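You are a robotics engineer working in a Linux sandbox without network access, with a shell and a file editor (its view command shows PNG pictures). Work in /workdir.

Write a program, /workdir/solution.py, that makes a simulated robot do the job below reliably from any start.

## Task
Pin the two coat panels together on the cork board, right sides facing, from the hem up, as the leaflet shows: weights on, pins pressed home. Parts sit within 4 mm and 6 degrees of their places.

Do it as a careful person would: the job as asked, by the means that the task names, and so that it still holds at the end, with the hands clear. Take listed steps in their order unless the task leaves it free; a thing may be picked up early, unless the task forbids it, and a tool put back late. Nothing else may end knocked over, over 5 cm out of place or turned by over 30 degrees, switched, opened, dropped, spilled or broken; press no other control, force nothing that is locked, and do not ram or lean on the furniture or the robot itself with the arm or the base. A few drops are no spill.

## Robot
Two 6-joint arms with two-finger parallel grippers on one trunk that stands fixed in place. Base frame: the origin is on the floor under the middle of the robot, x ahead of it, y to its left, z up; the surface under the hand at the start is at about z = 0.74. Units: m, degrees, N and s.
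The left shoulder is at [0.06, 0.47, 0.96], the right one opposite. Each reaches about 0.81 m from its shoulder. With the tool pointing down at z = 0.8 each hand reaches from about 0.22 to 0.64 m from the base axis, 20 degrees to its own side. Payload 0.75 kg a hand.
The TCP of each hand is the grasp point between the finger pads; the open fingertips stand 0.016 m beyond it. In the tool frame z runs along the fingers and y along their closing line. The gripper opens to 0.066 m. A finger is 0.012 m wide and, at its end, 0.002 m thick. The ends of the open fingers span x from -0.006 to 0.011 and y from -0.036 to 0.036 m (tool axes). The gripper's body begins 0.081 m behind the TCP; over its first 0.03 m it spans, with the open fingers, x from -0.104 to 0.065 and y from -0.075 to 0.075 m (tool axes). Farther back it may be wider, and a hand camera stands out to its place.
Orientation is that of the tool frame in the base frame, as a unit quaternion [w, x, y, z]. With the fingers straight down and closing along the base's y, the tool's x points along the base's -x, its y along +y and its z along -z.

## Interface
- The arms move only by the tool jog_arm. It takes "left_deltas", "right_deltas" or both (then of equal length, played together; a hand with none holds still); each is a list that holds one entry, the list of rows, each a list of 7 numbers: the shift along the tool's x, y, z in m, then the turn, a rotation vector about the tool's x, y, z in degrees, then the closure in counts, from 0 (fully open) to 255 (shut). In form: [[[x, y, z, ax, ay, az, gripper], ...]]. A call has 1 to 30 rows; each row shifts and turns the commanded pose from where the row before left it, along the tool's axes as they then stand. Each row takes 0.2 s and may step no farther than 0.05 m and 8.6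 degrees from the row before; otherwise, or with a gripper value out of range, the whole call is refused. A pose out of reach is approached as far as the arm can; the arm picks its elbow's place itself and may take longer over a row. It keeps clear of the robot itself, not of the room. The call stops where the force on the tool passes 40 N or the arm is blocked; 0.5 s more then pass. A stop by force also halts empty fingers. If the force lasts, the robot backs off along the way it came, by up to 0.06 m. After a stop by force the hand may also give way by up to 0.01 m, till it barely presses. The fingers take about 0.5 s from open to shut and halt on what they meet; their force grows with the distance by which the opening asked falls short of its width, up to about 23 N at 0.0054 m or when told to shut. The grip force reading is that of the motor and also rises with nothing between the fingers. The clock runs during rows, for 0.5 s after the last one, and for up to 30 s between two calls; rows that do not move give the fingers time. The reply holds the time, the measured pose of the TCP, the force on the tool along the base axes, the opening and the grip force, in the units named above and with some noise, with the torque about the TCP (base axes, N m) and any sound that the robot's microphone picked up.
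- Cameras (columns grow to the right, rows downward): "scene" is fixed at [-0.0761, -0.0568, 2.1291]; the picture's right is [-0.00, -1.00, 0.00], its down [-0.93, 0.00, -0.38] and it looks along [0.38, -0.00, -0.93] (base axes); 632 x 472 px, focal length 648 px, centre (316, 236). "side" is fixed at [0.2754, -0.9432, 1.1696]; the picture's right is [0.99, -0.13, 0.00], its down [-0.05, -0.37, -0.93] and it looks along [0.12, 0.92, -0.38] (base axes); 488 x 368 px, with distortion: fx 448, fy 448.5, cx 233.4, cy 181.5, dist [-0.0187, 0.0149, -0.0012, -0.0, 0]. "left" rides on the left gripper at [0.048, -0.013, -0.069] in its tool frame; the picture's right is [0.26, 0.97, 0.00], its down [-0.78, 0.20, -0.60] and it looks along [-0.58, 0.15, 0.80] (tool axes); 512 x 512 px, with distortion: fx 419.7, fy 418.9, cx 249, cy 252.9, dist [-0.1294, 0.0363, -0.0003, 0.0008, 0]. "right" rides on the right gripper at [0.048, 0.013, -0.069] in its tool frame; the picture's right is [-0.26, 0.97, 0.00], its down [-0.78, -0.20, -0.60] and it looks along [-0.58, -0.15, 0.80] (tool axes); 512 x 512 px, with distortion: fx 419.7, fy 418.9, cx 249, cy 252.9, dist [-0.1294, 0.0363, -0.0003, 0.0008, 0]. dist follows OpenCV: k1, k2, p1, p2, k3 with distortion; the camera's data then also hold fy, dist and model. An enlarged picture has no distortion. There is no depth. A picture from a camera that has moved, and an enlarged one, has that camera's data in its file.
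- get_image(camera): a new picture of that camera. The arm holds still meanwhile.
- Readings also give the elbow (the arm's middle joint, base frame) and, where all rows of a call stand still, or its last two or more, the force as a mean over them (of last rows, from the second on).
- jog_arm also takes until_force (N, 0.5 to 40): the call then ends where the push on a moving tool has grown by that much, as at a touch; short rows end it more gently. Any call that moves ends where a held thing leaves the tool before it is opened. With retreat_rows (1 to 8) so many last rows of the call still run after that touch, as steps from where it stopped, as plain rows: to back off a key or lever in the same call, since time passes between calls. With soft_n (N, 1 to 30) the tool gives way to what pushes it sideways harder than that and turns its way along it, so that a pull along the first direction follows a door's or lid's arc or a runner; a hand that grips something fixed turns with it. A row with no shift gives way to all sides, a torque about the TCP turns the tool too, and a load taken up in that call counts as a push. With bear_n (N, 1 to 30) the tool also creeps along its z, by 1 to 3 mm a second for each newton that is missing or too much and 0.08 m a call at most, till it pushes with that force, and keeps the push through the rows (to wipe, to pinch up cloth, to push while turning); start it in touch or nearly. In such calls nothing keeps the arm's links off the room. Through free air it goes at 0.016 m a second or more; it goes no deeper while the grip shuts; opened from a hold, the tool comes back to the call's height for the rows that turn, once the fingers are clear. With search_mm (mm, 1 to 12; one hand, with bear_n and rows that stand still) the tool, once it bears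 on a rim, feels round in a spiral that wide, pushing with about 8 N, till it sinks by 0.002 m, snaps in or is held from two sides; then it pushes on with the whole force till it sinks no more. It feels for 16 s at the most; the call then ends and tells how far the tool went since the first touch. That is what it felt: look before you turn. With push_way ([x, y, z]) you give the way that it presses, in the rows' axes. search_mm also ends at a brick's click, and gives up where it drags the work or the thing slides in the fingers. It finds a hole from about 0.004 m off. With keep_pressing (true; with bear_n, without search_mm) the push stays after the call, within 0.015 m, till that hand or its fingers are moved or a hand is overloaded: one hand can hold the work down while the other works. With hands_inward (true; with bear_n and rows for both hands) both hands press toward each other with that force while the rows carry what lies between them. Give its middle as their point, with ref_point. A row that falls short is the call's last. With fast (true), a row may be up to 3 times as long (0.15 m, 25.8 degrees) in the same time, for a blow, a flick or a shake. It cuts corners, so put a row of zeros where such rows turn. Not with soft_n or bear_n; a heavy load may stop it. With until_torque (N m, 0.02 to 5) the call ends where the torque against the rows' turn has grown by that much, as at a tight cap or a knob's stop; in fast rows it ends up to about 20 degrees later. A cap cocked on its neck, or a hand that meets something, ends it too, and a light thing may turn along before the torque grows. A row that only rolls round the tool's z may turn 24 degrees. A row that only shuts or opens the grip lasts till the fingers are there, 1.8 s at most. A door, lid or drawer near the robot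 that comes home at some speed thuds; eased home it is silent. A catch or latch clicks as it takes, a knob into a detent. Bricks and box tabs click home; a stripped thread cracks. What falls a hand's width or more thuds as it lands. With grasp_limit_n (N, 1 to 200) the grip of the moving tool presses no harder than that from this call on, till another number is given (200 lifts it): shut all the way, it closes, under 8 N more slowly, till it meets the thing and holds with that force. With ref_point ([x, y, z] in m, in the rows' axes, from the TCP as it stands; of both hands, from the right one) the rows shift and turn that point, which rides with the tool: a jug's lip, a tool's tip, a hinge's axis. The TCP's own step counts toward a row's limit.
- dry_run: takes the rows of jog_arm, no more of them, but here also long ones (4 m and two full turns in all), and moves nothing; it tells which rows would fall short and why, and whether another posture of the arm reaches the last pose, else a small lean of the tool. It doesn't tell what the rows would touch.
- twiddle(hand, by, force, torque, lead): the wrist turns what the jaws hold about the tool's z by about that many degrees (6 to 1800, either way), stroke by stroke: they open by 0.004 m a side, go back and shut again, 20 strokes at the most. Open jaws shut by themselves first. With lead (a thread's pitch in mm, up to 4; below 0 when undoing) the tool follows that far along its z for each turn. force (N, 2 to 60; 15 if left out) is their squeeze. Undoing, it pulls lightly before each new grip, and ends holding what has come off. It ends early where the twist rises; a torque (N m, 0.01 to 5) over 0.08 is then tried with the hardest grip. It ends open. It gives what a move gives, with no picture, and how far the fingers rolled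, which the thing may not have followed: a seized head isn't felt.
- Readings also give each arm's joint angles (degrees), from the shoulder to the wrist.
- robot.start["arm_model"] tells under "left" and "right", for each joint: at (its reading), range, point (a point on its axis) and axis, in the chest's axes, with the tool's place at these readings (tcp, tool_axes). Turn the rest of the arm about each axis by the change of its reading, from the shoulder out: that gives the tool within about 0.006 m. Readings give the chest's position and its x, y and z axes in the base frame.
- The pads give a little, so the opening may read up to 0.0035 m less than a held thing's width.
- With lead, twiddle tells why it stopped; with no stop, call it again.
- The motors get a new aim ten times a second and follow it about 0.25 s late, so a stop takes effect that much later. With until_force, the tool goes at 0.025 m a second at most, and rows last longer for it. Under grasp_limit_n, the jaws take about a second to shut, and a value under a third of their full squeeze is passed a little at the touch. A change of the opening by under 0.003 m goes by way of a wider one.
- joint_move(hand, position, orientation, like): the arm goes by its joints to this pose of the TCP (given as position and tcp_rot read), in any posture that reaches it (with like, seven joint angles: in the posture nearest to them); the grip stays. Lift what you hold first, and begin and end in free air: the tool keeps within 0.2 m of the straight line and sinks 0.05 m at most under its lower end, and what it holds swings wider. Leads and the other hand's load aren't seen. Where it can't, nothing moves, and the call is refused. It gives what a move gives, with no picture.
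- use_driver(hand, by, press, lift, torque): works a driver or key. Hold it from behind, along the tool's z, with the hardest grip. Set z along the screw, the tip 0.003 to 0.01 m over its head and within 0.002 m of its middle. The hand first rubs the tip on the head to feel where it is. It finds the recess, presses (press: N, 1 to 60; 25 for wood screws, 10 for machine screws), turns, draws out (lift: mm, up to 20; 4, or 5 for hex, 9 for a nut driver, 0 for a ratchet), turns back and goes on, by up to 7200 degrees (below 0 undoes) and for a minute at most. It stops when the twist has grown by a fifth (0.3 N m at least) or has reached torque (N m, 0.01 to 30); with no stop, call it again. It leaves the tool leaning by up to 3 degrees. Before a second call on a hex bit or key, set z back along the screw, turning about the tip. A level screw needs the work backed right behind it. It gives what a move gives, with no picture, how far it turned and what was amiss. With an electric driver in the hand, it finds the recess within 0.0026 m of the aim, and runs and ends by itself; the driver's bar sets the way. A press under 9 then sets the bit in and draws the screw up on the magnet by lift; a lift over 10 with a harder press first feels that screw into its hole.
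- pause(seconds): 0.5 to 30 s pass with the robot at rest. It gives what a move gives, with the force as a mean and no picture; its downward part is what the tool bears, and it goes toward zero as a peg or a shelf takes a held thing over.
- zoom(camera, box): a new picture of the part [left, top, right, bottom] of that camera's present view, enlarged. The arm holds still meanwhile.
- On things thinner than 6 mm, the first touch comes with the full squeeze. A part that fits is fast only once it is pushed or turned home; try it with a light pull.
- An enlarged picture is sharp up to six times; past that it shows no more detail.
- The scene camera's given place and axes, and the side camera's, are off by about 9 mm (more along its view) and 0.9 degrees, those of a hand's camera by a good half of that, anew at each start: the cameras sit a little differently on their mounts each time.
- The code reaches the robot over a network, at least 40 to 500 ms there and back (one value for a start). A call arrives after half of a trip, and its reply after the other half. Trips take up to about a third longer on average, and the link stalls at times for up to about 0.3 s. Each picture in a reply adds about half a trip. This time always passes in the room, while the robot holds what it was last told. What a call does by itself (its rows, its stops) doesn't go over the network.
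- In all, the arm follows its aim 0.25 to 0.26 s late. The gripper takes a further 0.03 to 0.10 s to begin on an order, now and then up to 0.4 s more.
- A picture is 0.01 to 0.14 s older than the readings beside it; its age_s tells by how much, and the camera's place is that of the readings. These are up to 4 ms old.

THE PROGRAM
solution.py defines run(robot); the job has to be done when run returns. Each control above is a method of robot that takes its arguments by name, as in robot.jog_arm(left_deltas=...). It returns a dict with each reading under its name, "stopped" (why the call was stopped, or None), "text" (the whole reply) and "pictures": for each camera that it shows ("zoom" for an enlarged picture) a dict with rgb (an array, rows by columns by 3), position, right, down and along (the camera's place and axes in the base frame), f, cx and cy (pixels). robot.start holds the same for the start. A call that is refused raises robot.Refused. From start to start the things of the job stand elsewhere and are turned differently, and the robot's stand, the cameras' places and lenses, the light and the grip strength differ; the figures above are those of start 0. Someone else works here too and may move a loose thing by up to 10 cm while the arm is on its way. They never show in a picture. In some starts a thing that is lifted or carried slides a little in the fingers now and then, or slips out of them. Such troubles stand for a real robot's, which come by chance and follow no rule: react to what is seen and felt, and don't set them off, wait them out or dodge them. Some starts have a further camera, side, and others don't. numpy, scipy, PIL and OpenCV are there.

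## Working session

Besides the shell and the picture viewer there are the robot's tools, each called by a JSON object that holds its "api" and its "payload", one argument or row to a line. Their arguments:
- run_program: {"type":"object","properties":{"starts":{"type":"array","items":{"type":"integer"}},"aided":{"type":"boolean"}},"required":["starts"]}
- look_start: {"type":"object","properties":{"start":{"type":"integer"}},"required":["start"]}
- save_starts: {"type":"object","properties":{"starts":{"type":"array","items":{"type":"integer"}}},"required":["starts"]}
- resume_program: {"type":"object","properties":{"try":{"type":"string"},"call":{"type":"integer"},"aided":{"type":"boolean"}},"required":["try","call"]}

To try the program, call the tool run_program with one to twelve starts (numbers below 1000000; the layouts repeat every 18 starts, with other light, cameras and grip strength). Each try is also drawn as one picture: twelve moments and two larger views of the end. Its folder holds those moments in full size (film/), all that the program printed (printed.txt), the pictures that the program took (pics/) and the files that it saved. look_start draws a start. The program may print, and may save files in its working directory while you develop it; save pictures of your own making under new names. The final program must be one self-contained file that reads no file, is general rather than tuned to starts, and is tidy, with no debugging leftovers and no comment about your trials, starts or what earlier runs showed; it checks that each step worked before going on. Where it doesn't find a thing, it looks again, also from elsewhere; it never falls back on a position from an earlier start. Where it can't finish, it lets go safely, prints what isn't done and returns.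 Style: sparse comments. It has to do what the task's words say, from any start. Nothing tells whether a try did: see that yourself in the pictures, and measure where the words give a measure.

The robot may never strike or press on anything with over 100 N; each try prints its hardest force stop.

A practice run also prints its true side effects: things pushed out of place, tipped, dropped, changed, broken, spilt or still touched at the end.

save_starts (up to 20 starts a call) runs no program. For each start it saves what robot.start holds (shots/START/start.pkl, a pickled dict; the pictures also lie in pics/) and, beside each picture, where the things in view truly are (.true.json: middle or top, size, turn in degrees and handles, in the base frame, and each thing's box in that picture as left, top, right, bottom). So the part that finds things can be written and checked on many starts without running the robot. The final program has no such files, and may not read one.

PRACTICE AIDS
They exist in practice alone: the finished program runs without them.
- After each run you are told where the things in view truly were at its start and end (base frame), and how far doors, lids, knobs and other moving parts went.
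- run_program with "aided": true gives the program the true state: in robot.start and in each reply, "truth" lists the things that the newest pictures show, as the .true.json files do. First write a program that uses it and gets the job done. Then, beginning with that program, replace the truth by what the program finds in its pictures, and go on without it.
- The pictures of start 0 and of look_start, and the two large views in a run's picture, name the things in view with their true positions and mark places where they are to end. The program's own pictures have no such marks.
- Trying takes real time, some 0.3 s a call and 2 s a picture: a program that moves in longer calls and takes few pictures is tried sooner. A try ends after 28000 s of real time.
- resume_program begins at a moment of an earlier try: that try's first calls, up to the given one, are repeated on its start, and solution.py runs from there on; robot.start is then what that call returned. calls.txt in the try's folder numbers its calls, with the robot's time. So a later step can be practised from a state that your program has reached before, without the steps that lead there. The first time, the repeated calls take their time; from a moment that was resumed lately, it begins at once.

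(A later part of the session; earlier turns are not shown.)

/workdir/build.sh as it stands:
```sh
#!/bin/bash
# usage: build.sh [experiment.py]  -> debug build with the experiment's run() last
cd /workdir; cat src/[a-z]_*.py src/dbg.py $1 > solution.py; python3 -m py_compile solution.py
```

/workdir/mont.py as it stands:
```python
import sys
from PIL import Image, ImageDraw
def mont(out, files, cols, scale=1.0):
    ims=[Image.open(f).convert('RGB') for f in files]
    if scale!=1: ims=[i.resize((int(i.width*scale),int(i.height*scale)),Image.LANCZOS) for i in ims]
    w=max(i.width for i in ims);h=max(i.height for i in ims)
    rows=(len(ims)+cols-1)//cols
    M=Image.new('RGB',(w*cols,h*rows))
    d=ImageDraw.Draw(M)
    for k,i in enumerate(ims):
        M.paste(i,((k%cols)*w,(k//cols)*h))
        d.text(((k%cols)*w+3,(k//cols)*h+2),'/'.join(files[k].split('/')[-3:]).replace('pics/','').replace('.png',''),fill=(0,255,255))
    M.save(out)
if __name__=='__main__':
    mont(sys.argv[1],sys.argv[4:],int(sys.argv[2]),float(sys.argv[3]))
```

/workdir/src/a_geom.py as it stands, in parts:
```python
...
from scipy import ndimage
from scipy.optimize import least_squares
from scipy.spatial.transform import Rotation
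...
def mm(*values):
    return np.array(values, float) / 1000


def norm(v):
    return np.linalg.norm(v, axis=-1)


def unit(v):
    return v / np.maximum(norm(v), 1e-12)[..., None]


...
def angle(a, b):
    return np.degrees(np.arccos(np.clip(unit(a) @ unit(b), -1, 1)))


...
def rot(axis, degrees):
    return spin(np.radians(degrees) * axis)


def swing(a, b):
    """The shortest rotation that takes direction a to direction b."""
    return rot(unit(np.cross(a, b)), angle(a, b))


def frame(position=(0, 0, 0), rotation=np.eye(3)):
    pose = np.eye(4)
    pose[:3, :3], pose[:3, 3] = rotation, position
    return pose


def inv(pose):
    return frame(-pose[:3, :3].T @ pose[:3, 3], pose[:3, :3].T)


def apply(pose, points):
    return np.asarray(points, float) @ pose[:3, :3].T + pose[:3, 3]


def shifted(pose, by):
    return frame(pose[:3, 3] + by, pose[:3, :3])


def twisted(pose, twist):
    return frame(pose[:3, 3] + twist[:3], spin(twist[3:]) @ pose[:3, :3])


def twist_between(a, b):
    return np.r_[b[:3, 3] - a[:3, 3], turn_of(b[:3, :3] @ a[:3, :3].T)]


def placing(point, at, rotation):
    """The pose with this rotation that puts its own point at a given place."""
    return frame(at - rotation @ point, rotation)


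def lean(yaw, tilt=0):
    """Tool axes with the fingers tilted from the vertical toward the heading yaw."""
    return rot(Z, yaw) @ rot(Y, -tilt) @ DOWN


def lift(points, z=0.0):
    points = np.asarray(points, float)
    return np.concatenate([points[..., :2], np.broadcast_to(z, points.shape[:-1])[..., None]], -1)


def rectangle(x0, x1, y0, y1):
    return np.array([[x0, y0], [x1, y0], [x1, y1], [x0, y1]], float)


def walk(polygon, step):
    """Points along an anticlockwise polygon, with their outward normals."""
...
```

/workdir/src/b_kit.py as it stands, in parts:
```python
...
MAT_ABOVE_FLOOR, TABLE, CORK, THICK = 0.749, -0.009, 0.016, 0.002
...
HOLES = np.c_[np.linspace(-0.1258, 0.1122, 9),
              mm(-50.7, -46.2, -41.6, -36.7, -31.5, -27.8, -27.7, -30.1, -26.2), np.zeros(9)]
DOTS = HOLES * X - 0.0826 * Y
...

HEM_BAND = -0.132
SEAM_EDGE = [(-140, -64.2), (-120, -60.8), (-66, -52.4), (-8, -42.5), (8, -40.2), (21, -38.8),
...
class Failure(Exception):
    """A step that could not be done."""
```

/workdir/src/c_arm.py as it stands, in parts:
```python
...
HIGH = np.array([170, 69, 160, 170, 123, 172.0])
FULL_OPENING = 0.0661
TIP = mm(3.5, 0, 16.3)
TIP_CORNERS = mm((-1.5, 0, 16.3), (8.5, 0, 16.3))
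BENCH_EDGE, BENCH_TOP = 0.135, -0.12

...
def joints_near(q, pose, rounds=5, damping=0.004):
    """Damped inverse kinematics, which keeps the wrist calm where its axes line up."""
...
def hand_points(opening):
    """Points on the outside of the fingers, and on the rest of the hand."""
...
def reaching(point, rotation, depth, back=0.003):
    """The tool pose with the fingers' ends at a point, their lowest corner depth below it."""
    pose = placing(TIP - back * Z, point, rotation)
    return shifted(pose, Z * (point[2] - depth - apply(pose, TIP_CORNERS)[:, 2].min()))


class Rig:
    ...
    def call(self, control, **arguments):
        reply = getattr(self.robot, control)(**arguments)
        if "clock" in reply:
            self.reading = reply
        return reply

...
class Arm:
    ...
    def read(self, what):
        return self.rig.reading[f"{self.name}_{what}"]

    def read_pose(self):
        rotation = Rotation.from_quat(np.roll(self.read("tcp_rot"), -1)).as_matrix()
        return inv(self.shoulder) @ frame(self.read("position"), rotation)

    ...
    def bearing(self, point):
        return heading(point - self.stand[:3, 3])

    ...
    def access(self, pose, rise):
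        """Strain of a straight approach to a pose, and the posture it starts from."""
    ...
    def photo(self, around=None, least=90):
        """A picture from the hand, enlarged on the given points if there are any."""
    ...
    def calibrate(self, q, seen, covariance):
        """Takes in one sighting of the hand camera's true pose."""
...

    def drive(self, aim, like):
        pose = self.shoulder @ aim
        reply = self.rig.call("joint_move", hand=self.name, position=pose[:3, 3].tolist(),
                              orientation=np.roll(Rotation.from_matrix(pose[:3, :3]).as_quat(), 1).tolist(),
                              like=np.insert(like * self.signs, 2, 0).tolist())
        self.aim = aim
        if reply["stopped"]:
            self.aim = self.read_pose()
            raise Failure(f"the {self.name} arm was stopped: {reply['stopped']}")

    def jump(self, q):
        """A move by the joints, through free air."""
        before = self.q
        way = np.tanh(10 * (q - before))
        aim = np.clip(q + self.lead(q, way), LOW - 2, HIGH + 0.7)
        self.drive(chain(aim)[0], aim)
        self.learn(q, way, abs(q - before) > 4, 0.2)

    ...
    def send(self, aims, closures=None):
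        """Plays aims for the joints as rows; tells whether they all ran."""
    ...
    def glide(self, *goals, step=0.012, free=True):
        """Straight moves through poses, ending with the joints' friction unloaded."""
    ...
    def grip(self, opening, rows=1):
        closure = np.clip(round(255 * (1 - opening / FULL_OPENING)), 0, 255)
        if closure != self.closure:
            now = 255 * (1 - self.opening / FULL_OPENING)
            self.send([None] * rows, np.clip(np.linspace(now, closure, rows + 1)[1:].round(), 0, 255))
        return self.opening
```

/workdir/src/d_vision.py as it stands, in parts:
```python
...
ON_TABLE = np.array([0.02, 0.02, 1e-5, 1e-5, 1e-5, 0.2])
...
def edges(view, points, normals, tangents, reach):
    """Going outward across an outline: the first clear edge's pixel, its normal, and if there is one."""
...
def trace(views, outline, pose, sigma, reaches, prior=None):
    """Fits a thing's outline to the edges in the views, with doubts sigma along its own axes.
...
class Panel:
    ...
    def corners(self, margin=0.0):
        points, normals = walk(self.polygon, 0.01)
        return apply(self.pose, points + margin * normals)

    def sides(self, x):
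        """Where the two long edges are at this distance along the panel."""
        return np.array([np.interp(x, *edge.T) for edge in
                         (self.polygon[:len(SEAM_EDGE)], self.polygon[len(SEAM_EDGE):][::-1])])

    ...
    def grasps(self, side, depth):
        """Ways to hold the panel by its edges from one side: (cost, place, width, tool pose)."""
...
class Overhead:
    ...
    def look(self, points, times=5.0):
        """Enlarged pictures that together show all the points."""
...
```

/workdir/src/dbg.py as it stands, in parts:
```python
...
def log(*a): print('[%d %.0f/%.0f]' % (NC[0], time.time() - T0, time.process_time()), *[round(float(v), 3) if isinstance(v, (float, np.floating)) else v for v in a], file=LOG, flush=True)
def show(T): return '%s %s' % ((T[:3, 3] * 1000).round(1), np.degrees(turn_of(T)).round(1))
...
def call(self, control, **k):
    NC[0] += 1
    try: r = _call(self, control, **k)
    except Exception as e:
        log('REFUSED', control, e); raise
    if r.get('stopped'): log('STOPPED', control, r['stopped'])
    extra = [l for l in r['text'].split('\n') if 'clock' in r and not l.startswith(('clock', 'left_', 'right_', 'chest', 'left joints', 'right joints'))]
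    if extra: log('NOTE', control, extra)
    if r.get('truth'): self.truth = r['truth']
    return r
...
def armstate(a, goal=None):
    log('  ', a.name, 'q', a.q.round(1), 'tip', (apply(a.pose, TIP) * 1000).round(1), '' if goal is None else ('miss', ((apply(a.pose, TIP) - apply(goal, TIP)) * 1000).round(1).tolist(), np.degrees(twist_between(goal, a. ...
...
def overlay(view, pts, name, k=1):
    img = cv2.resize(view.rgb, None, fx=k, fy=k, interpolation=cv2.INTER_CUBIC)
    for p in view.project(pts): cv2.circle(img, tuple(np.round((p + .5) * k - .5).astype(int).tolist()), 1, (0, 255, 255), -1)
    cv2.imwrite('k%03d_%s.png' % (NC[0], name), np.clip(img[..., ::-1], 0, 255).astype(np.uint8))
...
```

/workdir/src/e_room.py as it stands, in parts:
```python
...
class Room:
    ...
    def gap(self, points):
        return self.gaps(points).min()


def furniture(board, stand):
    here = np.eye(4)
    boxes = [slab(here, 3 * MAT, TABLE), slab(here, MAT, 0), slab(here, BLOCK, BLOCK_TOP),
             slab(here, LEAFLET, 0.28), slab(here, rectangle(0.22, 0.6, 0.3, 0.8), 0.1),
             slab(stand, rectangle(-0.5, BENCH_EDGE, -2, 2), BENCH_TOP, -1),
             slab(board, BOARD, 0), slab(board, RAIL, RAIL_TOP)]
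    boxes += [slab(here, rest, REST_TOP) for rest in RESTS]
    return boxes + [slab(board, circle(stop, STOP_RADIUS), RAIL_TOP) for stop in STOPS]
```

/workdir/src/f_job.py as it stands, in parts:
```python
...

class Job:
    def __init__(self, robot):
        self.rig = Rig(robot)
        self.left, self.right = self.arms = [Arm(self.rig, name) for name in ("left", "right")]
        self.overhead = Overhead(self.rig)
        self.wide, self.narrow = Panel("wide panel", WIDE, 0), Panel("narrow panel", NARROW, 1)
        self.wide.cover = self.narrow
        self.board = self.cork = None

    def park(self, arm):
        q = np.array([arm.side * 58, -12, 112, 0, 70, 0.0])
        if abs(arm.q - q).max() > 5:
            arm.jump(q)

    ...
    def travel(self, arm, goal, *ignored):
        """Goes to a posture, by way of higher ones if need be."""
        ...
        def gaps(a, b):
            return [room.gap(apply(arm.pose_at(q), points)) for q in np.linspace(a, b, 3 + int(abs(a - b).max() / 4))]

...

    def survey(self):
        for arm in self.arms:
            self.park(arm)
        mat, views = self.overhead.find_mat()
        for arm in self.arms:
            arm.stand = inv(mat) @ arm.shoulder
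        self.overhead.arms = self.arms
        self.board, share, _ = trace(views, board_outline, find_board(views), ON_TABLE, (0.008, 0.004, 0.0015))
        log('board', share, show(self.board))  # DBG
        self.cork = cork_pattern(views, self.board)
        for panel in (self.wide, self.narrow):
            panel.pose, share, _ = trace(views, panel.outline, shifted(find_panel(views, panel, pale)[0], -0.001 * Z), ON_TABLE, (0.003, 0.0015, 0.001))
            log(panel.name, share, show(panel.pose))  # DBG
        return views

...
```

{"api": "run_program", "payload": {
  "starts": [0]
}}

```text
start 0: the program crashed; ended at 172 s after 88 calls; force stops 0; side effects: seam narrow is still touched; picture: runs/015_start0/film.png
truly, at the start (base frame, m): trial side panel middle [0.443, 0.176, 0.764], turned -90.0 degrees; trial front panel middle [0.443, -0.229, 0.764], turned 90.0 degrees; brass cloth weight middle [0.392, 0.411, 0.762], turned 128.0 degrees; brass cloth weight middle [0.496, 0.348, 0.765], turned -176.0 degrees; push pin middle [0.33, -0.353, 0.768], turned -90.0 degrees; push pin middle [0.297, -0.408, 0.754], turned -176.0 degrees; push pin middle [0.36, -0.314, 0.754], turned 72.0 degrees; push pin middle [0.381, -0.463, 0.754], turned 99.0 degrees; push pin middle [0.415, -0.324, 0.754], turned 121.0 degrees; push pin middle [0.498, -0.461, 0.754], turned -70.0 degrees; push pin middle [0.501, -0.312, 0.754], turned 114.0 degrees; push pin middle [0.537, -0.436, 0.754], turned 64.0 degrees; push pin middle [0.584, -0.38, 0.754], turned 54.0 degrees; pinning board middle [0.44, -0.04, 0.761], turned -90.0 degrees; seam kit board middle [0.44, -0.04, 0.752], turned -90.0 degrees
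truly, at the end (base frame, m): trial side panel middle [0.445, -0.034, 0.766], turned -90.0 degrees; trial front panel middle [0.452, -0.222, 0.85], turned 91.0 degrees; brass cloth weight middle [0.392, 0.411, 0.762], turned 128.0 degrees; brass cloth weight middle [0.496, 0.348, 0.765], turned -176.0 degrees; push pin middle [0.33, -0.353, 0.768], turned -90.0 degrees; push pin middle [0.297, -0.408, 0.754], turned -176.0 degrees; push pin middle [0.36, -0.314, 0.754], turned 72.0 degrees; push pin middle [0.381, -0.463, 0.754], turned 99.0 degrees; push pin middle [0.415, -0.324, 0.754], turned 121.0 degrees; push pin middle [0.498, -0.461, 0.754], turned -70.0 degrees; push pin middle [0.501, -0.312, 0.754], turned 114.0 degrees; push pin middle [0.537, -0.436, 0.754], turned 64.0 degrees; push pin middle [0.584, -0.38, 0.754], turned 54.0 degrees; seam kit board middle [0.44, -0.04, 0.752], turned -90.0 degrees; pinning board middle [0.44, -0.04, 0.761], turned -90.0 degrees; seam leaflet middle [0.8, 0.038, 0.873], turned -79.0 degrees
Traceback (most recent call last):
  File "solution.py", line 1219, in run
    job.turn_panel(job.narrow); drag(job, job.narrow, 3)
    ~~~~~~~~~~~~~~^^^^^^^^^^^^
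  File "solution.py", line 1143, in turn_panel
    self.travel(giver, giver.follow(giver.access(pose @ held, away)[1], pose @ held), panel)
    ~~~~~~~~~~~^^^^^^^^^^^^^^^^^^^^^^^^^^^^^^^^^^^^^^^^^^^^^^^^^^^^^^^^^^^^^^^^^^^^^^^^^^^^^
  File "solution.py", line 989, in travel
    arm.jump(q)
    ~~~~~~~~^^^
  File "solution.py", line 523, in jump
    self.drive(chain(aim)[0], aim)
    ~~~~~~~~~~^^^^^^^^^^^^^^^^^^^^
  File "solution.py", line 510, in drive
    reply = self.rig.call("joint_move", hand=self.name, position=pose[:3, 3].tolist(),
  File "solution.py", line 1169, in call
    try: r = _call(self, control, **k)
             ~~~~~^^^^^^^^^^^^^^^^^^^^
  File "solution.py", line 347, in call
    reply = getattr(self.robot, control)(**arguments)
Refused: it found no way there; nothing moved
```

```bash
cd /workdir && ./L; d=$(ls -d runs/* | tail -1); python3 mont.py tmp/m.png 5 0.62 $d/k*.png
```

```text
[10 19/4] mat 368 376 [ -1.4 -12.8 4.9] [-0.5 0. 0. ]
[10 20/4] board 0.97 [-0. -0.1 16. ] [ 0. -0. -0.]
[10 21/5] wide panel 0.829 [ 0.4 215. 15. ] [ 0. -0. -0.1]
[10 22/6] narrow panel 0.832 [ 0.1 -216.6 15. ] [180. -0. 0.]
[47 113/21] carry 3.368 left 0.059 [29.4 -8.6 8.1] [171. -1. 55.6]
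[51 117/21] left q [-45.7 37.1 103. 63.7 27.6 81.7] tip [ 41.5 207. 11.1] ('miss', [-0.7, 0.8, -0.8], [0.1, 0.2, -0.1]) F [-0.6, 1.8, -1.2] open 0.066 0.2
[52 118/21] left q [-45.7 37.1 102.9 63.7 27.8 81.6] tip [ 41.7 206.6 11.7] ('miss', [-0.5, 0.4, -0.2], [0.1, 0.1, 0.0]) F [0.2, -0.3, 0.3] open 0.059 21.4
[54 121/21] lay 1.515 [ 4. 15.9 17. ] [ 0. -0. -0.]
[58 126/22] left q [-59.3 65.1 42.3 36.4 57.8 107.1] tip [46.4 5.5 21.7] ('miss', [1.1, -1.8, 1.8], [-0.3, -0.4, -0.2]) F [4.8, -9.4, -1.9] open 0.059 21.9
[63 131/22] wide panel 0.994 [ 5.1 13.8 17. ] [ 0. -0. 0.1]
[69 135/22] f 0
[69 135/22] right q [52.2 56.4 52.1 -2.7 71.2 -0.2] tip [-25.5 9.3 18. ] ('miss', [-0.6, 0.4, 0.0], [0.1, 0.0, -0.0]) F [-1.4, -1.9, 1.9] open 0.0 18.2
[70 139/22] f 1.5
[70 139/22] right q [52.2 56.4 52.1 -2.7 71.2 -0.2] tip [-25.4 9.3 17.8] ('miss', [-0.6, 0.4, -0.2], [0.1, 0.0, -0.0]) F [4.9, 4.3, 10.2] open 0.0 17.5
[71 142/22] f 3
[71 142/22] right q [52.2 56.4 52.2 -2.7 71.2 -0.2] tip [-25.4 9.3 17.8] ('miss', [-0.6, 0.4, -0.2], [0.1, -0.0, -0.0]) F [1.9, 1.8, 10.4] open 0.0 18.3
[72 147/22] right q [51.9 54.2 56.6 -2.7 69.1 -0.5] tip [-28.9 0.5 17.6] ('miss', [-4.0, -8.4, -0.4], [0.0, 0.1, -0.0]) F [7.5, 10.2, -1.2] open 0.0 18.1
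[73 153/22] right q [51.7 51.9 61.1 -2.7 66.8 -1.3] tip [-33.4 -8.2 17.7] ('miss', [-8.5, -17.1, -0.3], [0.0, 0.1, 0.5]) F [6.9, 9.6, -2.3] open 0.0 17.7
[74 160/22] right q [51.5 50.8 63.4 -2.7 65.7 -1.4] tip [-35.2 -13. 17.8] ('miss', [-10.4, -21.9, -0.2], [0.1, 0.1, 0.5]) F [7.2, 9.3, -1.1] open 0.0 18.2
[78 165/22] wide panel 0.997 [ 2.1 5.3 17. ] [ 0. -0. 0.3]
[78 165/22] board 0.984 [ 0. -0.1 16. ] [ 0. -0. -0.]
[78 166/23] turn 2.365 right [ 3.5 -22.2 -7.3] [ -0. -0. -175.1] [-50.6 -27.9 8.1] [-169.1 -9.3 -54.9] [-150.9 36.1 231. ] [-89. 15.7 -15.7]
[83 170/23] right q [32.7 35.7 95.7 -2.9 48.3 36.1] tip [ 0.7 -194.2 6.1] ('miss', [0.5, -0.1, 0.1], [-0.0, -0.0, -0.1]) F [0.0, 1.1, -0.6] open 0.051 0.1
[84 171/23] right q [32.7 35.7 95.7 -2.7 48.1 35.9] tip [ 1.1 -193.1 6.2] ('miss', [1.0, 1.0, 0.2], [0.3, -0.1, -0.1]) F [1.5, 1.0, 0.4] open 0.037 22.8
[88 175/23] REFUSED joint_move it found no way there; nothing moved
```

View /workdir/tmp/m.png

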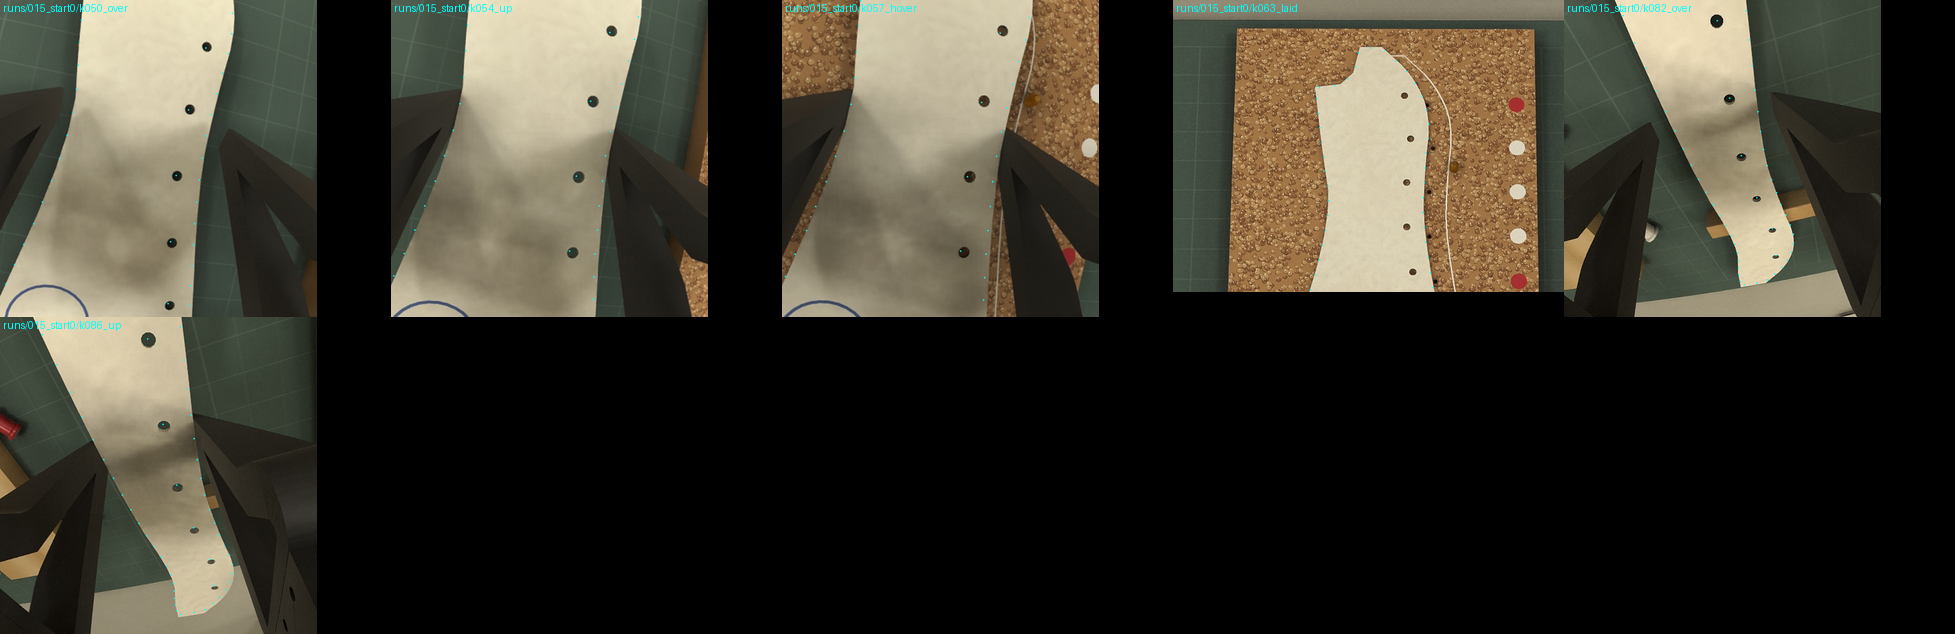

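```bash
cd /workdir && sed -n '68,76p;85,90p' $(ls -d runs/* | tail -1)/calls.txt
```

```text
68 135.4 s jog_arm
69 137.5 s jog_arm
70 139.5 s jog_arm
71 141.6 s jog_arm
72 144.2 s jog_arm
73 146.9 s jog_arm
74 149.6 s jog_arm
75 151.6 s jog_arm
76 154.8 s joint_move
85 169.3 s jog_arm
86 169.7 s get_image
87 171.2 s joint_move
```

```bash
cd /workdir && python3 - <<'E'
p='src/a_geom.py'; s=open(p).read()
s=s.replace("from scipy.optimize import least_squares","from scipy.optimize import linprog")
s=s.replace('''def rectangle(''','''def cheapest(options, what):
    """The option with the lowest finite cost, which comes first in each."""
    best = min(options, key=lambda option: option[0], default=(np.inf,))
    if not np.isfinite(best[0]):
        raise Failure(f"there is no way to {what}")
    log('   cheapest', what, best[0])  # DBG
    return best[1:]


def ranked(options):
    return sorted((option for option in options if np.isfinite(option[0])), key=lambda option: option[0])


def rectangle(''')
open(p,'w').write(s)

p='src/e_room.py'; s=open(p).read()
s=s.replace('''def furniture(''','''    def floor(self, points):
        """The height of what lies under each point."""
        points = lift(points, 0.05)
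        local = np.einsum("bij,pj->pbi", self.poses[:, :3, :3], points) + self.poses[:, :3, 3]
        way = -self.poses[:, :3, 2] + 1e-9
        size = (self.halves + self.roundings[:, None]) * np.sign(way)
        enter, leave = ((-size - local) / way).max(-1), ((size - local) / way).min(-1)
        return np.maximum(0.05 - np.where(enter < leave, enter, 1).min(1), TABLE)

    def resting(self, panel, pose):
        """The pose that a panel takes when it sinks on what is under it."""
        x = np.arange(-0.138, 0.145, 0.005)
        inside = np.concatenate([np.c_[x, np.array([k, 1 - k]) @ panel.sides(x)] for k in (0.08, 0.36, 0.64, 0.92)])
        points, middle = apply(pose, lift(inside)), apply(pose, panel.centre)
        a, b, height = linprog(Z, -lift(points - middle, 1.0), -self.floor(points), bounds=(-0.5, 0.5)).x
        normal = unit(np.array([-a, -b, 1])) * np.sign(pose[2, 2])
        return placing(panel.centre, lift(middle, height + THICK / 2), swing(pose[:3, 2], normal) @ pose[:3, :3])


def furniture(''').replace("min()\n\n\n    def floor","min()\n\n    def floor")
s+='''

def crowding(room, pose, opening, rise=0.03 * Z):
    """Grows as the hand comes near things on its way to a pose; infinite if it would hit them."""
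    fingers, body = (apply(pose, points) for points in hand_points(opening))
    above = fingers[:, 2] - fingers[:, 2].min()
    near = room.gaps(fingers)
    wanted = np.minimum(0.004, above + 0.0005)
    way = min(room.gap(fingers + unit(rise) * up) for up in (0.004, 0.009, 0.016))
    lack = max((wanted - near).max(), 0.003 - way, (0.012 - room.gap(body)) / 3, 0)
    return np.inf if lack > 0.0033 or near.min() < -0.0006 else (lack / 0.002) ** 2
'''
open(p,'w').write(s)

p='src/c_arm.py'; s=open(p).read()
a=s.index('    def drive(self'); b=s.index('    def jump(')
s=s[:a]+'''    def drive(self, aim, like):
        pose = self.shoulder @ aim
        try:
            arrived = not self.rig.call(
                "joint_move", hand=self.name, position=pose[:3, 3].tolist(),
                orientation=np.roll(Rotation.from_matrix(pose[:3, :3]).as_quat(), 1).tolist(),
                like=np.insert(like * self.signs, 2, 0).tolist())["stopped"]
        except self.rig.robot.Refused:
            start, end = joints_near(self.q, self.aim), joints_near(like, aim)
            arrived = self.send(np.linspace(start, end, 2 + int(abs(end - start).max() / 4))[1:])
            arrived &= norm((self.read_pose() - aim)[:3, 3]) < 0.06
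        self.aim = aim if arrived else self.read_pose()
        if not arrived:
            raise Failure(f"the {self.name} arm was stopped")

'''+s[b:]
open(p,'w').write(s)

p='src/f_job.py'; s=open(p).read()
s=s.replace('''    def survey(self):''','''    def approach(self, arm, pose, *ignored, rise=RISE):
        self.travel(arm, *cheapest([arm.access(pose, rise)], f"get there with the {arm.name} hand"), *ignored)

    def only(self, arm=None):
        """Parks the arms, but for this one."""
        for other in self.arms:
            if other is not arm:
                self.park(other)

    def survey(self):''').replace("            arm.jump(q)\n\n    def room","            self.travel(arm, q) if self.board is not None else arm.jump(q)\n\n    def room")
s=s.replace("class Job:","RISE = 0.04 * Z\n\n\nclass Job:")
open(p,'w').write(s)
E
cat > src/g_panels.py <<'E'

    def misplacement(self, panel):
        """How far the panel's holes have to move."""
        return apply(self.board @ panel.seat, HOLES) - apply(panel.pose, HOLES)

    def locate_panel(self, panel):
        self.only()
        room = self.room(panel, self.narrow)
        views = self.overhead.look(np.r_[panel.corners(0.01), apply(self.board, DOTS)])
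        self.board, share, _ = trace(views, board_outline, self.board, ON_TABLE, (0.004, 0.0015))
        log('board', share, show(self.board))  # DBG
        pose, share, _ = trace(views, panel.outline, room.resting(panel, panel.pose), ON_TABLE, (0.005, 0.003, 0.0015, 0.001))
        log(panel.name, share, show(inv(self.board @ panel.seat) @ pose))  # DBG
        panel.pose = pose

    def glance(self, arm, panel, sigma):
        """Corrects a panel's pose with a hand's camera."""
        view = arm.photo()
        pose, share, _ = trace([view], panel.outline, panel.pose, sigma, (0.004, 0.002, 0.001))
        log('glance', share, show(inv(panel.pose) @ pose))  # DBG
        overlay(view, apply(pose, np.r_[walk(panel.polygon, .005)[0], HOLES]), 'glance')  # DBG
        if share < 0.4:
            raise Failure(f"the {panel.name} is not where it was")
        panel.pose = pose

    def picks(self, arm, panel, depths):
        """Ways to pick a panel up, best first: (cost, place, width, tool pose on it)."""
        room, options = self.room(panel), []
        for depth in depths:
            for cost, x, width, hold in panel.grasps(np.sign(panel.pose[2, 2]), depth):
                cost += arm.access(panel.pose @ hold, RISE)[0] + (depths[0] - depth) / 0.003
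                if np.isfinite(cost):
                    cost += crowding(room, panel.pose @ hold, min(width + 0.01, FULL_OPENING))
                    options.append((cost, x, width, hold))
        return ranked(options)

    def laying(self, arm, panel, hold):
        """(cost, pose) of the place nearest to its seat where a held panel can be laid down."""
        places = [(y, self.board @ shifted(panel.seat, y * Y)) for y in mm(0, 8, 16, 24, 32, 42)]
        return min(((y / 0.01 + arm.access(place @ hold, RISE)[0], place) for y, place in places),
                   key=lambda option: option[0])

    def clasp(self, arm, panel, width, hold):
        """Closes a hand on a panel's edges."""
        arm.glide(panel.pose @ hold, step=0.004)
        armstate(arm, panel.pose @ hold)  # DBG
        if abs(arm.grip(width - 0.008, 4) - width) > 0.004:
            raise Failure(f"the {arm.name} hand missed the {panel.name}")
        hold = inv(panel.pose) @ arm.pose
        arm.load = apply(inv(hold), walk(panel.polygon, 0.02)[0])
        return hold

    def in_hand(self, arm, panel, hold):
        """Checks how a panel sits in the hand."""
        panel.pose = arm.pose @ inv(hold)
        self.glance(arm, panel, (0.003, 0.002, 0.002, 0.03, 0.05, 0.03))
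        return inv(panel.pose) @ arm.pose

    def take_panel(self, arm, panel, width, hold):
        self.only(arm)
        arm.grip(min(width + 0.01, FULL_OPENING))
        self.approach(arm, panel.pose @ hold)
        arm.glide(shifted(panel.pose @ hold, 0.014 * Z))
        self.glance(arm, panel, (0.002, 0.002, 0.0005, 0.005, 0.005, 0.02))
        hold = self.clasp(arm, panel, width, hold)
        arm.glide(shifted(arm.pose, RISE), step=0.008)
        return self.in_hand(arm, panel, hold)

    def put_panel(self, arm, panel, hold):
        place, = cheapest([self.laying(arm, panel, hold)], f"lay the {panel.name} down")
        beside = place @ frame(mm(3.5, 3.5, 0))
        self.approach(arm, beside @ hold, panel)
        arm.glide(shifted(beside @ hold, 0.02 * Z))
        hold = self.in_hand(arm, panel, hold)
        tips = apply(place @ hold, hand_points(arm.opening)[0])
        up = Z * max(place[2, 3] - THICK / 2 - tips[:, 2].min(), 0)
        arm.glide(shifted(beside @ hold, up), step=0.004, free=False)
        armstate(arm, shifted(beside @ hold, up))  # DBG
        goal = aim = shifted(place @ hold, up)
        for _ in range(4):
            arm.glide(aim, step=0.002, free=False)
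            armstate(arm, goal)  # DBG
            miss = apply(place, HOLES) - apply(arm.pose @ inv(hold), HOLES)
            if norm(miss[:, :2]).max() < 0.0007:
                break
            aim = twisted(aim, 0.5 * twist_between(arm.pose, goal))
        panel.pose = arm.pose @ inv(hold)
        log('   let go at', show(inv(place) @ panel.pose))  # DBG
        arm.grip(min(arm.opening + 0.007, FULL_OPENING), 4)
        arm.load = arm.load[:0]
        arm.glide(shifted(arm.pose, 0.008 * Z), shifted(arm.pose, RISE))

    def carry_panel(self, panel):
        options = [(cost + self.laying(arm, panel, hold)[0], arm, width, hold)
                   for arm in self.arms for cost, _, width, hold in self.picks(arm, panel, mm(5, 1.3))]
        arm, width, hold = cheapest(options, f"carry the {panel.name}")
        log('carry', arm.name, width, show(hold))  # DBG
        self.put_panel(arm, panel, self.take_panel(arm, panel, width, hold))

    def meeting(self, giver, taker, held, wanted):
        """(cost, pose) of the best place in the air to pass a panel from hand to hand."""
        middle = (giver.stand[:3, 3] + taker.stand[:3, 3]) / 2
        poses = [frame(middle + (ahead, 0, 0), rot(Z, yaw) @ rot(X, 90 * giver.side))
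                 for ahead in (0.32, 0.37, 0.42) for yaw in (-15, 0, 15)]
        return min(((giver.access(pose @ held, -0.03 * pose[:3, 2])[0] + taker.access(pose @ wanted, 0.03 * pose[:3, 2])[0],
                     pose) for pose in poses), key=lambda option: option[0])

    def turn_panel(self, panel):
        """Turns a panel over by passing it from hand to hand, and lays it down."""
        options = []
        for giver, taker in (self.arms, self.arms[::-1]):
            first = self.picks(giver, panel, mm(8, 1.3))[:20]
            second = ranked((cost + self.laying(taker, panel, hold)[0], x, width, hold)
                            for cost, x, width, hold in panel.grasps(1, 0.0045) if first)
            pairs = ranked((a[0] + b[0], a[2:], b[2:]) for a in first for b in second if abs(a[1] - b[1]) > 0.035)
            for cost, a, b in pairs[:20]:
                effort, pose = self.meeting(giver, taker, a[1], b[1])
                options.append((cost + effort, giver, taker, a, b, pose))
        giver, taker, first, (width, hold), pose = cheapest(options, f"turn the {panel.name} over")
        log('turn', giver.name, show(first[1]), show(hold), show(pose))  # DBG
        held, across = self.take_panel(giver, panel, *first), pose[:3, 2]
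        taker.grip(min(width + 0.016, FULL_OPENING))
        self.approach(giver, pose @ held, panel, rise=-0.01 * across)
        giver.glide(pose @ held)
        self.approach(taker, pose @ hold, panel, rise=0.09 * across)
        held = self.in_hand(giver, panel, held)
        taker.glide(panel.pose @ shifted(hold, 0.014 * Z))
        self.glance(taker, panel, (0.002, 0.002, 0.002, 0.02, 0.02, 0.02))
        hold = self.clasp(taker, panel, width, hold)
        giver.grip(FULL_OPENING, 2)
        giver.load = giver.load[:0]
        giver.glide(shifted(giver.pose, -0.08 * across))
        self.park(giver)
        self.put_panel(taker, panel, self.in_hand(taker, panel, hold))

    def pushes(self, panel):
        """Pushes on the panel's edge, best first: (error left, point, direction, distance)."""
        holes, middle = apply(panel.pose, HOLES), apply(panel.pose, panel.centre)
        wanted, options = lift(self.misplacement(panel)).ravel(), []
        points, normals = walk(panel.polygon, 0.006)
        straight = (np.roll(normals, 1, 0) * np.roll(normals, -1, 0)).sum(1) > 0.9
        for point, normal in zip(apply(panel.pose, points[straight]), normals[straight] @ panel.pose[:3, :3].T):
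            for slant in (-20, -10, 0, 10, 20):
                way = rot(Z, slant) @ unit(lift(-normal))
                turning = np.cross(point - middle, way)[2] / GYRATION ** 2 * Z
                effect = (way + np.cross(turning, holes - middle)).ravel()
                amount = min(effect @ wanted / (effect @ effect), 0.045, 0.15 / max(norm(turning), 1e-6))
                if amount > 0:
                    stroke = amount * (way + np.cross(turning, point - middle))
                    options.append((norm(wanted - amount * effect) / norm(wanted), point, unit(stroke), norm(stroke), normal))
        return ranked(options)

    def push_panel(self, panel):
        """Nudges a panel toward its seat with the shut fingertips."""
        room, options = self.room(panel), []
        for left, point, way, distance, normal in self.pushes(panel)[:60]:
            if options and 10 * left > min(option[0] for option in options):
                break
            for arm in self.arms:
                for tilt in (10, 25, 40, 50):
                    pose = reaching(point, lean(arm.bearing(point), tilt), THICK / 2)
                    toe = apply(pose, FINGER_END)
                    toe = toe[toe[:, 2] < point[2] + THICK / 2]
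                    pose = shifted(pose, lift(point - toe[(toe @ normal).argmin()]))
                    start, end = shifted(pose, -0.005 * way), shifted(pose, distance * way)
                    cost = 10 * left + (tilt / 50) ** 2 + max(arm.access(p, RISE)[0] for p in (start, end))
                    if np.isfinite(cost):
                        options.append((cost + max(crowding(room, p, 0) for p in (start, end)), arm, start, end))
        arm, start, end = cheapest(options, f"push the {panel.name}")
        log('push', arm.name, apply(start, TIP) * 1000, apply(end, TIP) * 1000, angle(end[:3, 2], -Z))  # DBG
        self.only(arm)
        arm.grip(0)
        self.approach(arm, start)
        start, end = (shifted(pose, -0.0015 * Z) for pose in (start, end))
        arm.glide(start, step=0.008, free=False)
        armstate(arm, start)  # DBG
        arm.glide(end, step=0.002, free=False)
        armstate(arm, end)  # DBG
        way = unit((end - start)[:3, 3])
        short = (apply(end, TIP) - apply(arm.pose, TIP)) @ way
        if short > 0.0003:
            arm.glide(shifted(end, min(short, 0.001) * way), step=0.001, free=False)
            armstate(arm, end)  # DBG
        arm.glide(shifted(end, 0.006 * Z - 0.004 * way), shifted(end, RISE - 0.004 * way))
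        panel.pose = shifted(panel.pose, (end - start)[:3, 3] - 0.005 * way)
E
python3 - <<'E'
p='/workdir/src/c_arm.py'; s=open(p).read()
s=s.replace("BENCH_EDGE, BENCH_TOP =","""FINGER_END = np.array([corner + back * np.array([spread, 0, -1]) + side * (0.0015 + 0.29 * back) * Y
                       for corner, spread in zip(TIP_CORNERS, (-0.22, 0.22))
                       for back in np.arange(0, 0.005, 0.0003) for side in (-1, 1)]
                      + [point + side * 0.0015 * Y for point in np.linspace(*TIP_CORNERS, 30) for side in (-1, 1)])
BENCH_EDGE, BENCH_TOP =""")
open(p,'w').write(s)
p='/workdir/src/b_kit.py'; s=open(p).read()
s=s.replace("HEM_BAND = -0.132","HEM_BAND, GYRATION = -0.132, 0.085")
open(p,'w').write(s)
E
cat > exp/e4.py <<'E'
def align(job, panel):
    for k in range(3):
        job.locate_panel(panel)
        m = norm(job.misplacement(panel)).max(); log('off', m * 1000)
        if m < .0006 or k == 2: break
        job.push_panel(panel)
def run(robot):
    job = Job(robot); views = job.survey()
    for arm in job.arms[::-1]:
        job.only(arm); job.calibrate(arm)
    job.carry_panel(job.wide); align(job, job.wide)
    job.turn_panel(job.narrow); align(job, job.narrow)
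E
./build.sh exp/e4.py
```

```text
(no output)
```

{"api": "run_program", "payload": {
  "starts": [0]
}}

```text
start 0: the program crashed; ended at 133 s after 65 calls; force stops 1, the hardest at 40 N; side effects: none; picture: runs/016_start0/film.png
truly, at the start (base frame, m): trial side panel middle [0.443, 0.176, 0.764], turned -90.0 degrees; trial front panel middle [0.443, -0.229, 0.764], turned 90.0 degrees; brass cloth weight middle [0.392, 0.411, 0.762], turned 128.0 degrees; brass cloth weight middle [0.496, 0.348, 0.765], turned -176.0 degrees; push pin middle [0.33, -0.353, 0.768], turned -90.0 degrees; push pin middle [0.297, -0.408, 0.754], turned -176.0 degrees; push pin middle [0.36, -0.314, 0.754], turned 72.0 degrees; push pin middle [0.381, -0.463, 0.754], turned 99.0 degrees; push pin middle [0.415, -0.324, 0.754], turned 121.0 degrees; push pin middle [0.498, -0.461, 0.754], turned -70.0 degrees; push pin middle [0.501, -0.312, 0.754], turned 114.0 degrees; push pin middle [0.537, -0.436, 0.754], turned 64.0 degrees; push pin middle [0.584, -0.38, 0.754], turned 54.0 degrees; pinning board middle [0.44, -0.04, 0.761], turned -90.0 degrees; seam kit board middle [0.44, -0.04, 0.752], turned -90.0 degrees
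truly, at the end (base frame, m): trial side panel middle [0.444, -0.031, 0.766], turned -90.0 degrees; trial front panel middle [0.443, -0.229, 0.764], turned 90.0 degrees; brass cloth weight middle [0.392, 0.411, 0.762], turned 128.0 degrees; brass cloth weight middle [0.496, 0.348, 0.765], turned -176.0 degrees; push pin middle [0.33, -0.353, 0.768], turned -90.0 degrees; push pin middle [0.297, -0.408, 0.754], turned -176.0 degrees; push pin middle [0.36, -0.314, 0.754], turned 72.0 degrees; push pin middle [0.381, -0.463, 0.754], turned 99.0 degrees; push pin middle [0.415, -0.324, 0.754], turned 121.0 degrees; push pin middle [0.498, -0.461, 0.754], turned -70.0 degrees; push pin middle [0.501, -0.312, 0.754], turned 114.0 degrees; push pin middle [0.537, -0.436, 0.754], turned 64.0 degrees; push pin middle [0.584, -0.38, 0.754], turned 54.0 degrees; pinning board middle [0.44, -0.04, 0.761], turned -90.0 degrees; seam kit board middle [0.44, -0.04, 0.752], turned -90.0 degrees; seam leaflet middle [0.8, 0.038, 0.873], turned -79.0 degrees
Traceback (most recent call last):
  File "solution.py", line 1346, in run
    job.carry_panel(job.wide); align(job, job.wide)
                               ~~~~~^^^^^^^^^^^^^^^
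  File "solution.py", line 1338, in align
    job.locate_panel(panel)
    ~~~~~~~~~~~~~~~~^^^^^^^
  File "solution.py", line 1126, in locate_panel
    self.only()
    ~~~~~~~~~^^
  File "solution.py", line 1052, in only
    self.park(other)
    ~~~~~~~~~^^^^^^^
  File "solution.py", line 1023, in park
    self.travel(arm, q) if self.board is not None else arm.jump(q)
    ~~~~~~~~~~~^^^^^^^^
  File "solution.py", line 1043, in travel
    arm.jump(q)
    ~~~~~~~~^^^
  File "solution.py", line 545, in jump
    self.drive(chain(aim)[0], aim)
    ~~~~~~~~~~^^^^^^^^^^^^^^^^^^^^
  File "solution.py", line 538, in drive
    raise Failure(f"the {self.name} arm was stopped")
<run_path>.Failure: the left arm was stopped
```

```bash
cd /workdir && ./L; d=$(ls -d runs/* | tail -1); python3 mont.py tmp/m.png 5 0.62 $d/k*.png; python3 mont.py tmp/m2.png 3 1 $(ls $d/pics/*zoom.png | tail -6)
```

```text
[10 10/3] mat 368 376 [ -1.4 -12.9 4.8] [-0.5 0. 0. ]
[10 10/4] board 0.973 [ 0. -0. 16.] [ 0. -0. -0.]
[10 11/5] wide panel 0.826 [ 0.4 215. 15. ] [ 0. -0. -0.1]
[10 12/6] narrow panel 0.832 [ 0.1 -216.6 15. ] [180. -0. 0.]
[47 86/20] cheapest carry the wide panel 4.065
[47 86/20] carry left 0.059 [33.7 -8.6 12.8] [ 0.8 138. -0.3]
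[47 86/20] cheapest get there with the left hand 0.639
[50 90/20] glance 1.0 [-1.1 -0.1 0.3] [ 0.1 -0. 0.1]
[51 92/21] left q [ -47.1 37.2 105.2 78.8 29.6 -114.1] tip [ 39.9 206.5 13.2] ('miss', [-1.4, 0.2, -0.4], [-0.2, 0.3, 0.1]) F [-0.6, 1.9, -0.2] open 0.066 0.1
[54 97/21] glance 0.993 [ 0.6 -0.3 0.1] [ 0.1 0. -0.1]
[54 97/21] cheapest lay the wide panel down 1.738
[54 97/21] cheapest get there with the left hand 0.812
[57 101/21] glance 0.978 [-0. 0.2 -0.1] [-0. -0.1 0. ]
[58 102/21] left q [-60.6 65.1 44.5 44.6 55.5 -79.8] tip [45.6 2.1 20.2] ('miss', [1.4, -0.9, 0.9], [-0.2, -0.5, -0.2]) F [5.8, -12.6, 0.6] open 0.059 22.9
[59 104/21] left q [-61. 65.7 43.2 44.2 56.4 -79.4] tip [42.8 -1.2 20.3] ('miss', [2.1, -0.7, 1.0], [-0.1, -0.4, -0.2]) F [6.3, -11.5, 1.0] open 0.059 22.8
[60 106/21] left q [-61. 65. 44.3 44. 56.4 -79.8] tip [40.4 0.6 21.3] ('miss', [-0.3, 1.0, 1.9], [-0.1, 0.0, 0.2]) F [-5.0, 9.1, 0.8] open 0.059 22.9
[61 108/21] left q [-61.1 65.7 43. 43.7 56.8 -79.1] tip [41. -1.8 21.1] ('miss', [0.3, -1.3, 1.7], [-0.1, -0.0, -0.1]) F [4.6, -8.2, -0.8] open 0.059 22.2
[62 109/21] left q [-61.1 65.4 43.8 44.5 56.4 -80. ] tip [41.4 -0.5 20.3] ('miss', [0.7, -0.1, 1.0], [-0.1, -0.4, 0.1]) F [-2.8, 7.8, 0.6] open 0.059 22.0
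[62 109/21] let go at [ 0.7 -0.1 4.5] [-0.1 -0.4 0.1]
[65 115/21] STOPPED joint_move stopped (left hand): the force on the tool passed its limit at 40 N (the readings are from after the stop); the commanded pose is now the measured one
[65 115/21] NOTE joint_move ['stops so far: 1, the hardest at 40 N', 'stopped (left hand): the force on the tool passed its limit at 40 N (the readings are from after the stop); the commanded pose is now the measured one']
```

```bash
cd /workdir && d=$(ls -d runs/* | tail -1); ls $d/film; tail -4 $d/calls.txt; python3 mont.py tmp/m.png 3 0.7 $(ls $d/film/*.png | tail -3)
```

```text
00_0s.png
01_6s.png
02_18s.png
03_35s.png
04_50s.png
05_66s.png
06_75s.png
07_89s.png
08_100s.png
09_113s.png
10_120s.png
11_133s.png
62 125.6 s jog_arm
63 128.1 s jog_arm
64 130.4 s jog_arm
65 132.3 s joint_move
```

View /workdir/tmp/m.png

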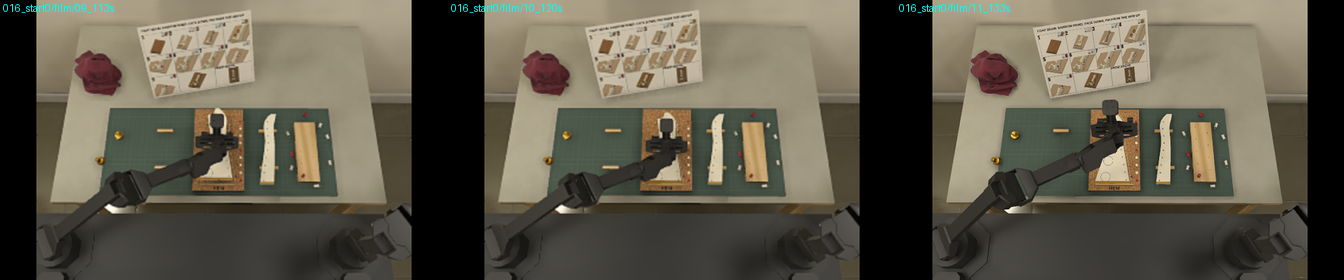

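```bash
cd /workdir && python3 - <<'E'
p='src/c_arm.py'; s=open(p).read()
a=s.index('    def drive(self'); b=s.index('    def jump(')
s=s[:a]+'''    def drive(self, aim, like):
        pose = self.shoulder @ aim
        try:
            if not self.rig.call("joint_move", hand=self.name, position=pose[:3, 3].tolist(),
                                 orientation=np.roll(Rotation.from_matrix(pose[:3, :3]).as_quat(), 1).tolist(),
                                 like=np.insert(like * self.signs, 2, 0).tolist())["stopped"]:
                self.aim = aim
                return
            log('   at', self.q, 'to', like, self.read('force'))  # DBG
            self.aim = self.read_pose()
        except self.rig.robot.Refused:
            pass
        start, end = joints_near(self.q, self.aim), joints_near(like, aim)
        arrived = self.send(np.linspace(start, end, 2 + int((abs(end - start) / SLOW_STEP).max()))[1:])
        if not arrived or norm((self.read_pose() - aim)[:3, 3]) > 0.06:
            raise Failure(f"the {self.name} arm was stopped")

'''+s[b:]
s=s.replace("FULL_OPENING = 0.0661","SLOW_STEP = np.array([4, 2, 3, 7, 7, 7])\nFULL_OPENING = 0.0661")
open(p,'w').write(s)
p='src/dbg.py'; s=open(p).read()
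s=s.replace("if extra: log","if extra and not r.get('stopped'): log").replace("'right joints'))]","'right joints', 'stops so far'))]").replace("r['stopped'])","r['stopped'][:75])")
open(p,'w').write(s)
E
./build.sh exp/e4.py
```

```text
(no output)
```

{"api": "run_program", "payload": {
  "starts": [0]
}}

```text
start 0: the program ran to its end; ended at 311 s after 158 calls; force stops 1, the hardest at 40 N; side effects: none; picture: runs/017_start0/film.png
truly, at the start (base frame, m): trial side panel middle [0.443, 0.176, 0.764], turned -90.0 degrees; trial front panel middle [0.443, -0.229, 0.764], turned 90.0 degrees; brass cloth weight middle [0.392, 0.411, 0.762], turned 128.0 degrees; brass cloth weight middle [0.496, 0.348, 0.765], turned -176.0 degrees; push pin middle [0.33, -0.353, 0.768], turned -90.0 degrees; push pin middle [0.297, -0.408, 0.754], turned -176.0 degrees; push pin middle [0.36, -0.314, 0.754], turned 72.0 degrees; push pin middle [0.381, -0.463, 0.754], turned 99.0 degrees; push pin middle [0.415, -0.324, 0.754], turned 121.0 degrees; push pin middle [0.498, -0.461, 0.754], turned -70.0 degrees; push pin middle [0.501, -0.312, 0.754], turned 114.0 degrees; push pin middle [0.537, -0.436, 0.754], turned 64.0 degrees; push pin middle [0.584, -0.38, 0.754], turned 54.0 degrees; pinning board middle [0.44, -0.04, 0.761], turned -90.0 degrees; seam kit board middle [0.44, -0.04, 0.752], turned -90.0 degrees
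truly, at the end (base frame, m): trial side panel middle [0.443, -0.037, 0.766], turned -90.0 degrees; trial front panel middle [0.443, -0.066, 0.768], turned -90.0 degrees; brass cloth weight middle [0.392, 0.411, 0.762], turned 128.0 degrees; brass cloth weight middle [0.496, 0.348, 0.765], turned -176.0 degrees; push pin middle [0.33, -0.353, 0.768], turned -90.0 degrees; push pin middle [0.297, -0.408, 0.754], turned -176.0 degrees; push pin middle [0.36, -0.314, 0.754], turned 72.0 degrees; push pin middle [0.381, -0.463, 0.754], turned 99.0 degrees; push pin middle [0.415, -0.324, 0.754], turned 121.0 degrees; push pin middle [0.498, -0.461, 0.754], turned -70.0 degrees; push pin middle [0.501, -0.312, 0.754], turned 114.0 degrees; push pin middle [0.537, -0.436, 0.754], turned 64.0 degrees; push pin middle [0.584, -0.38, 0.754], turned 54.0 degrees
```

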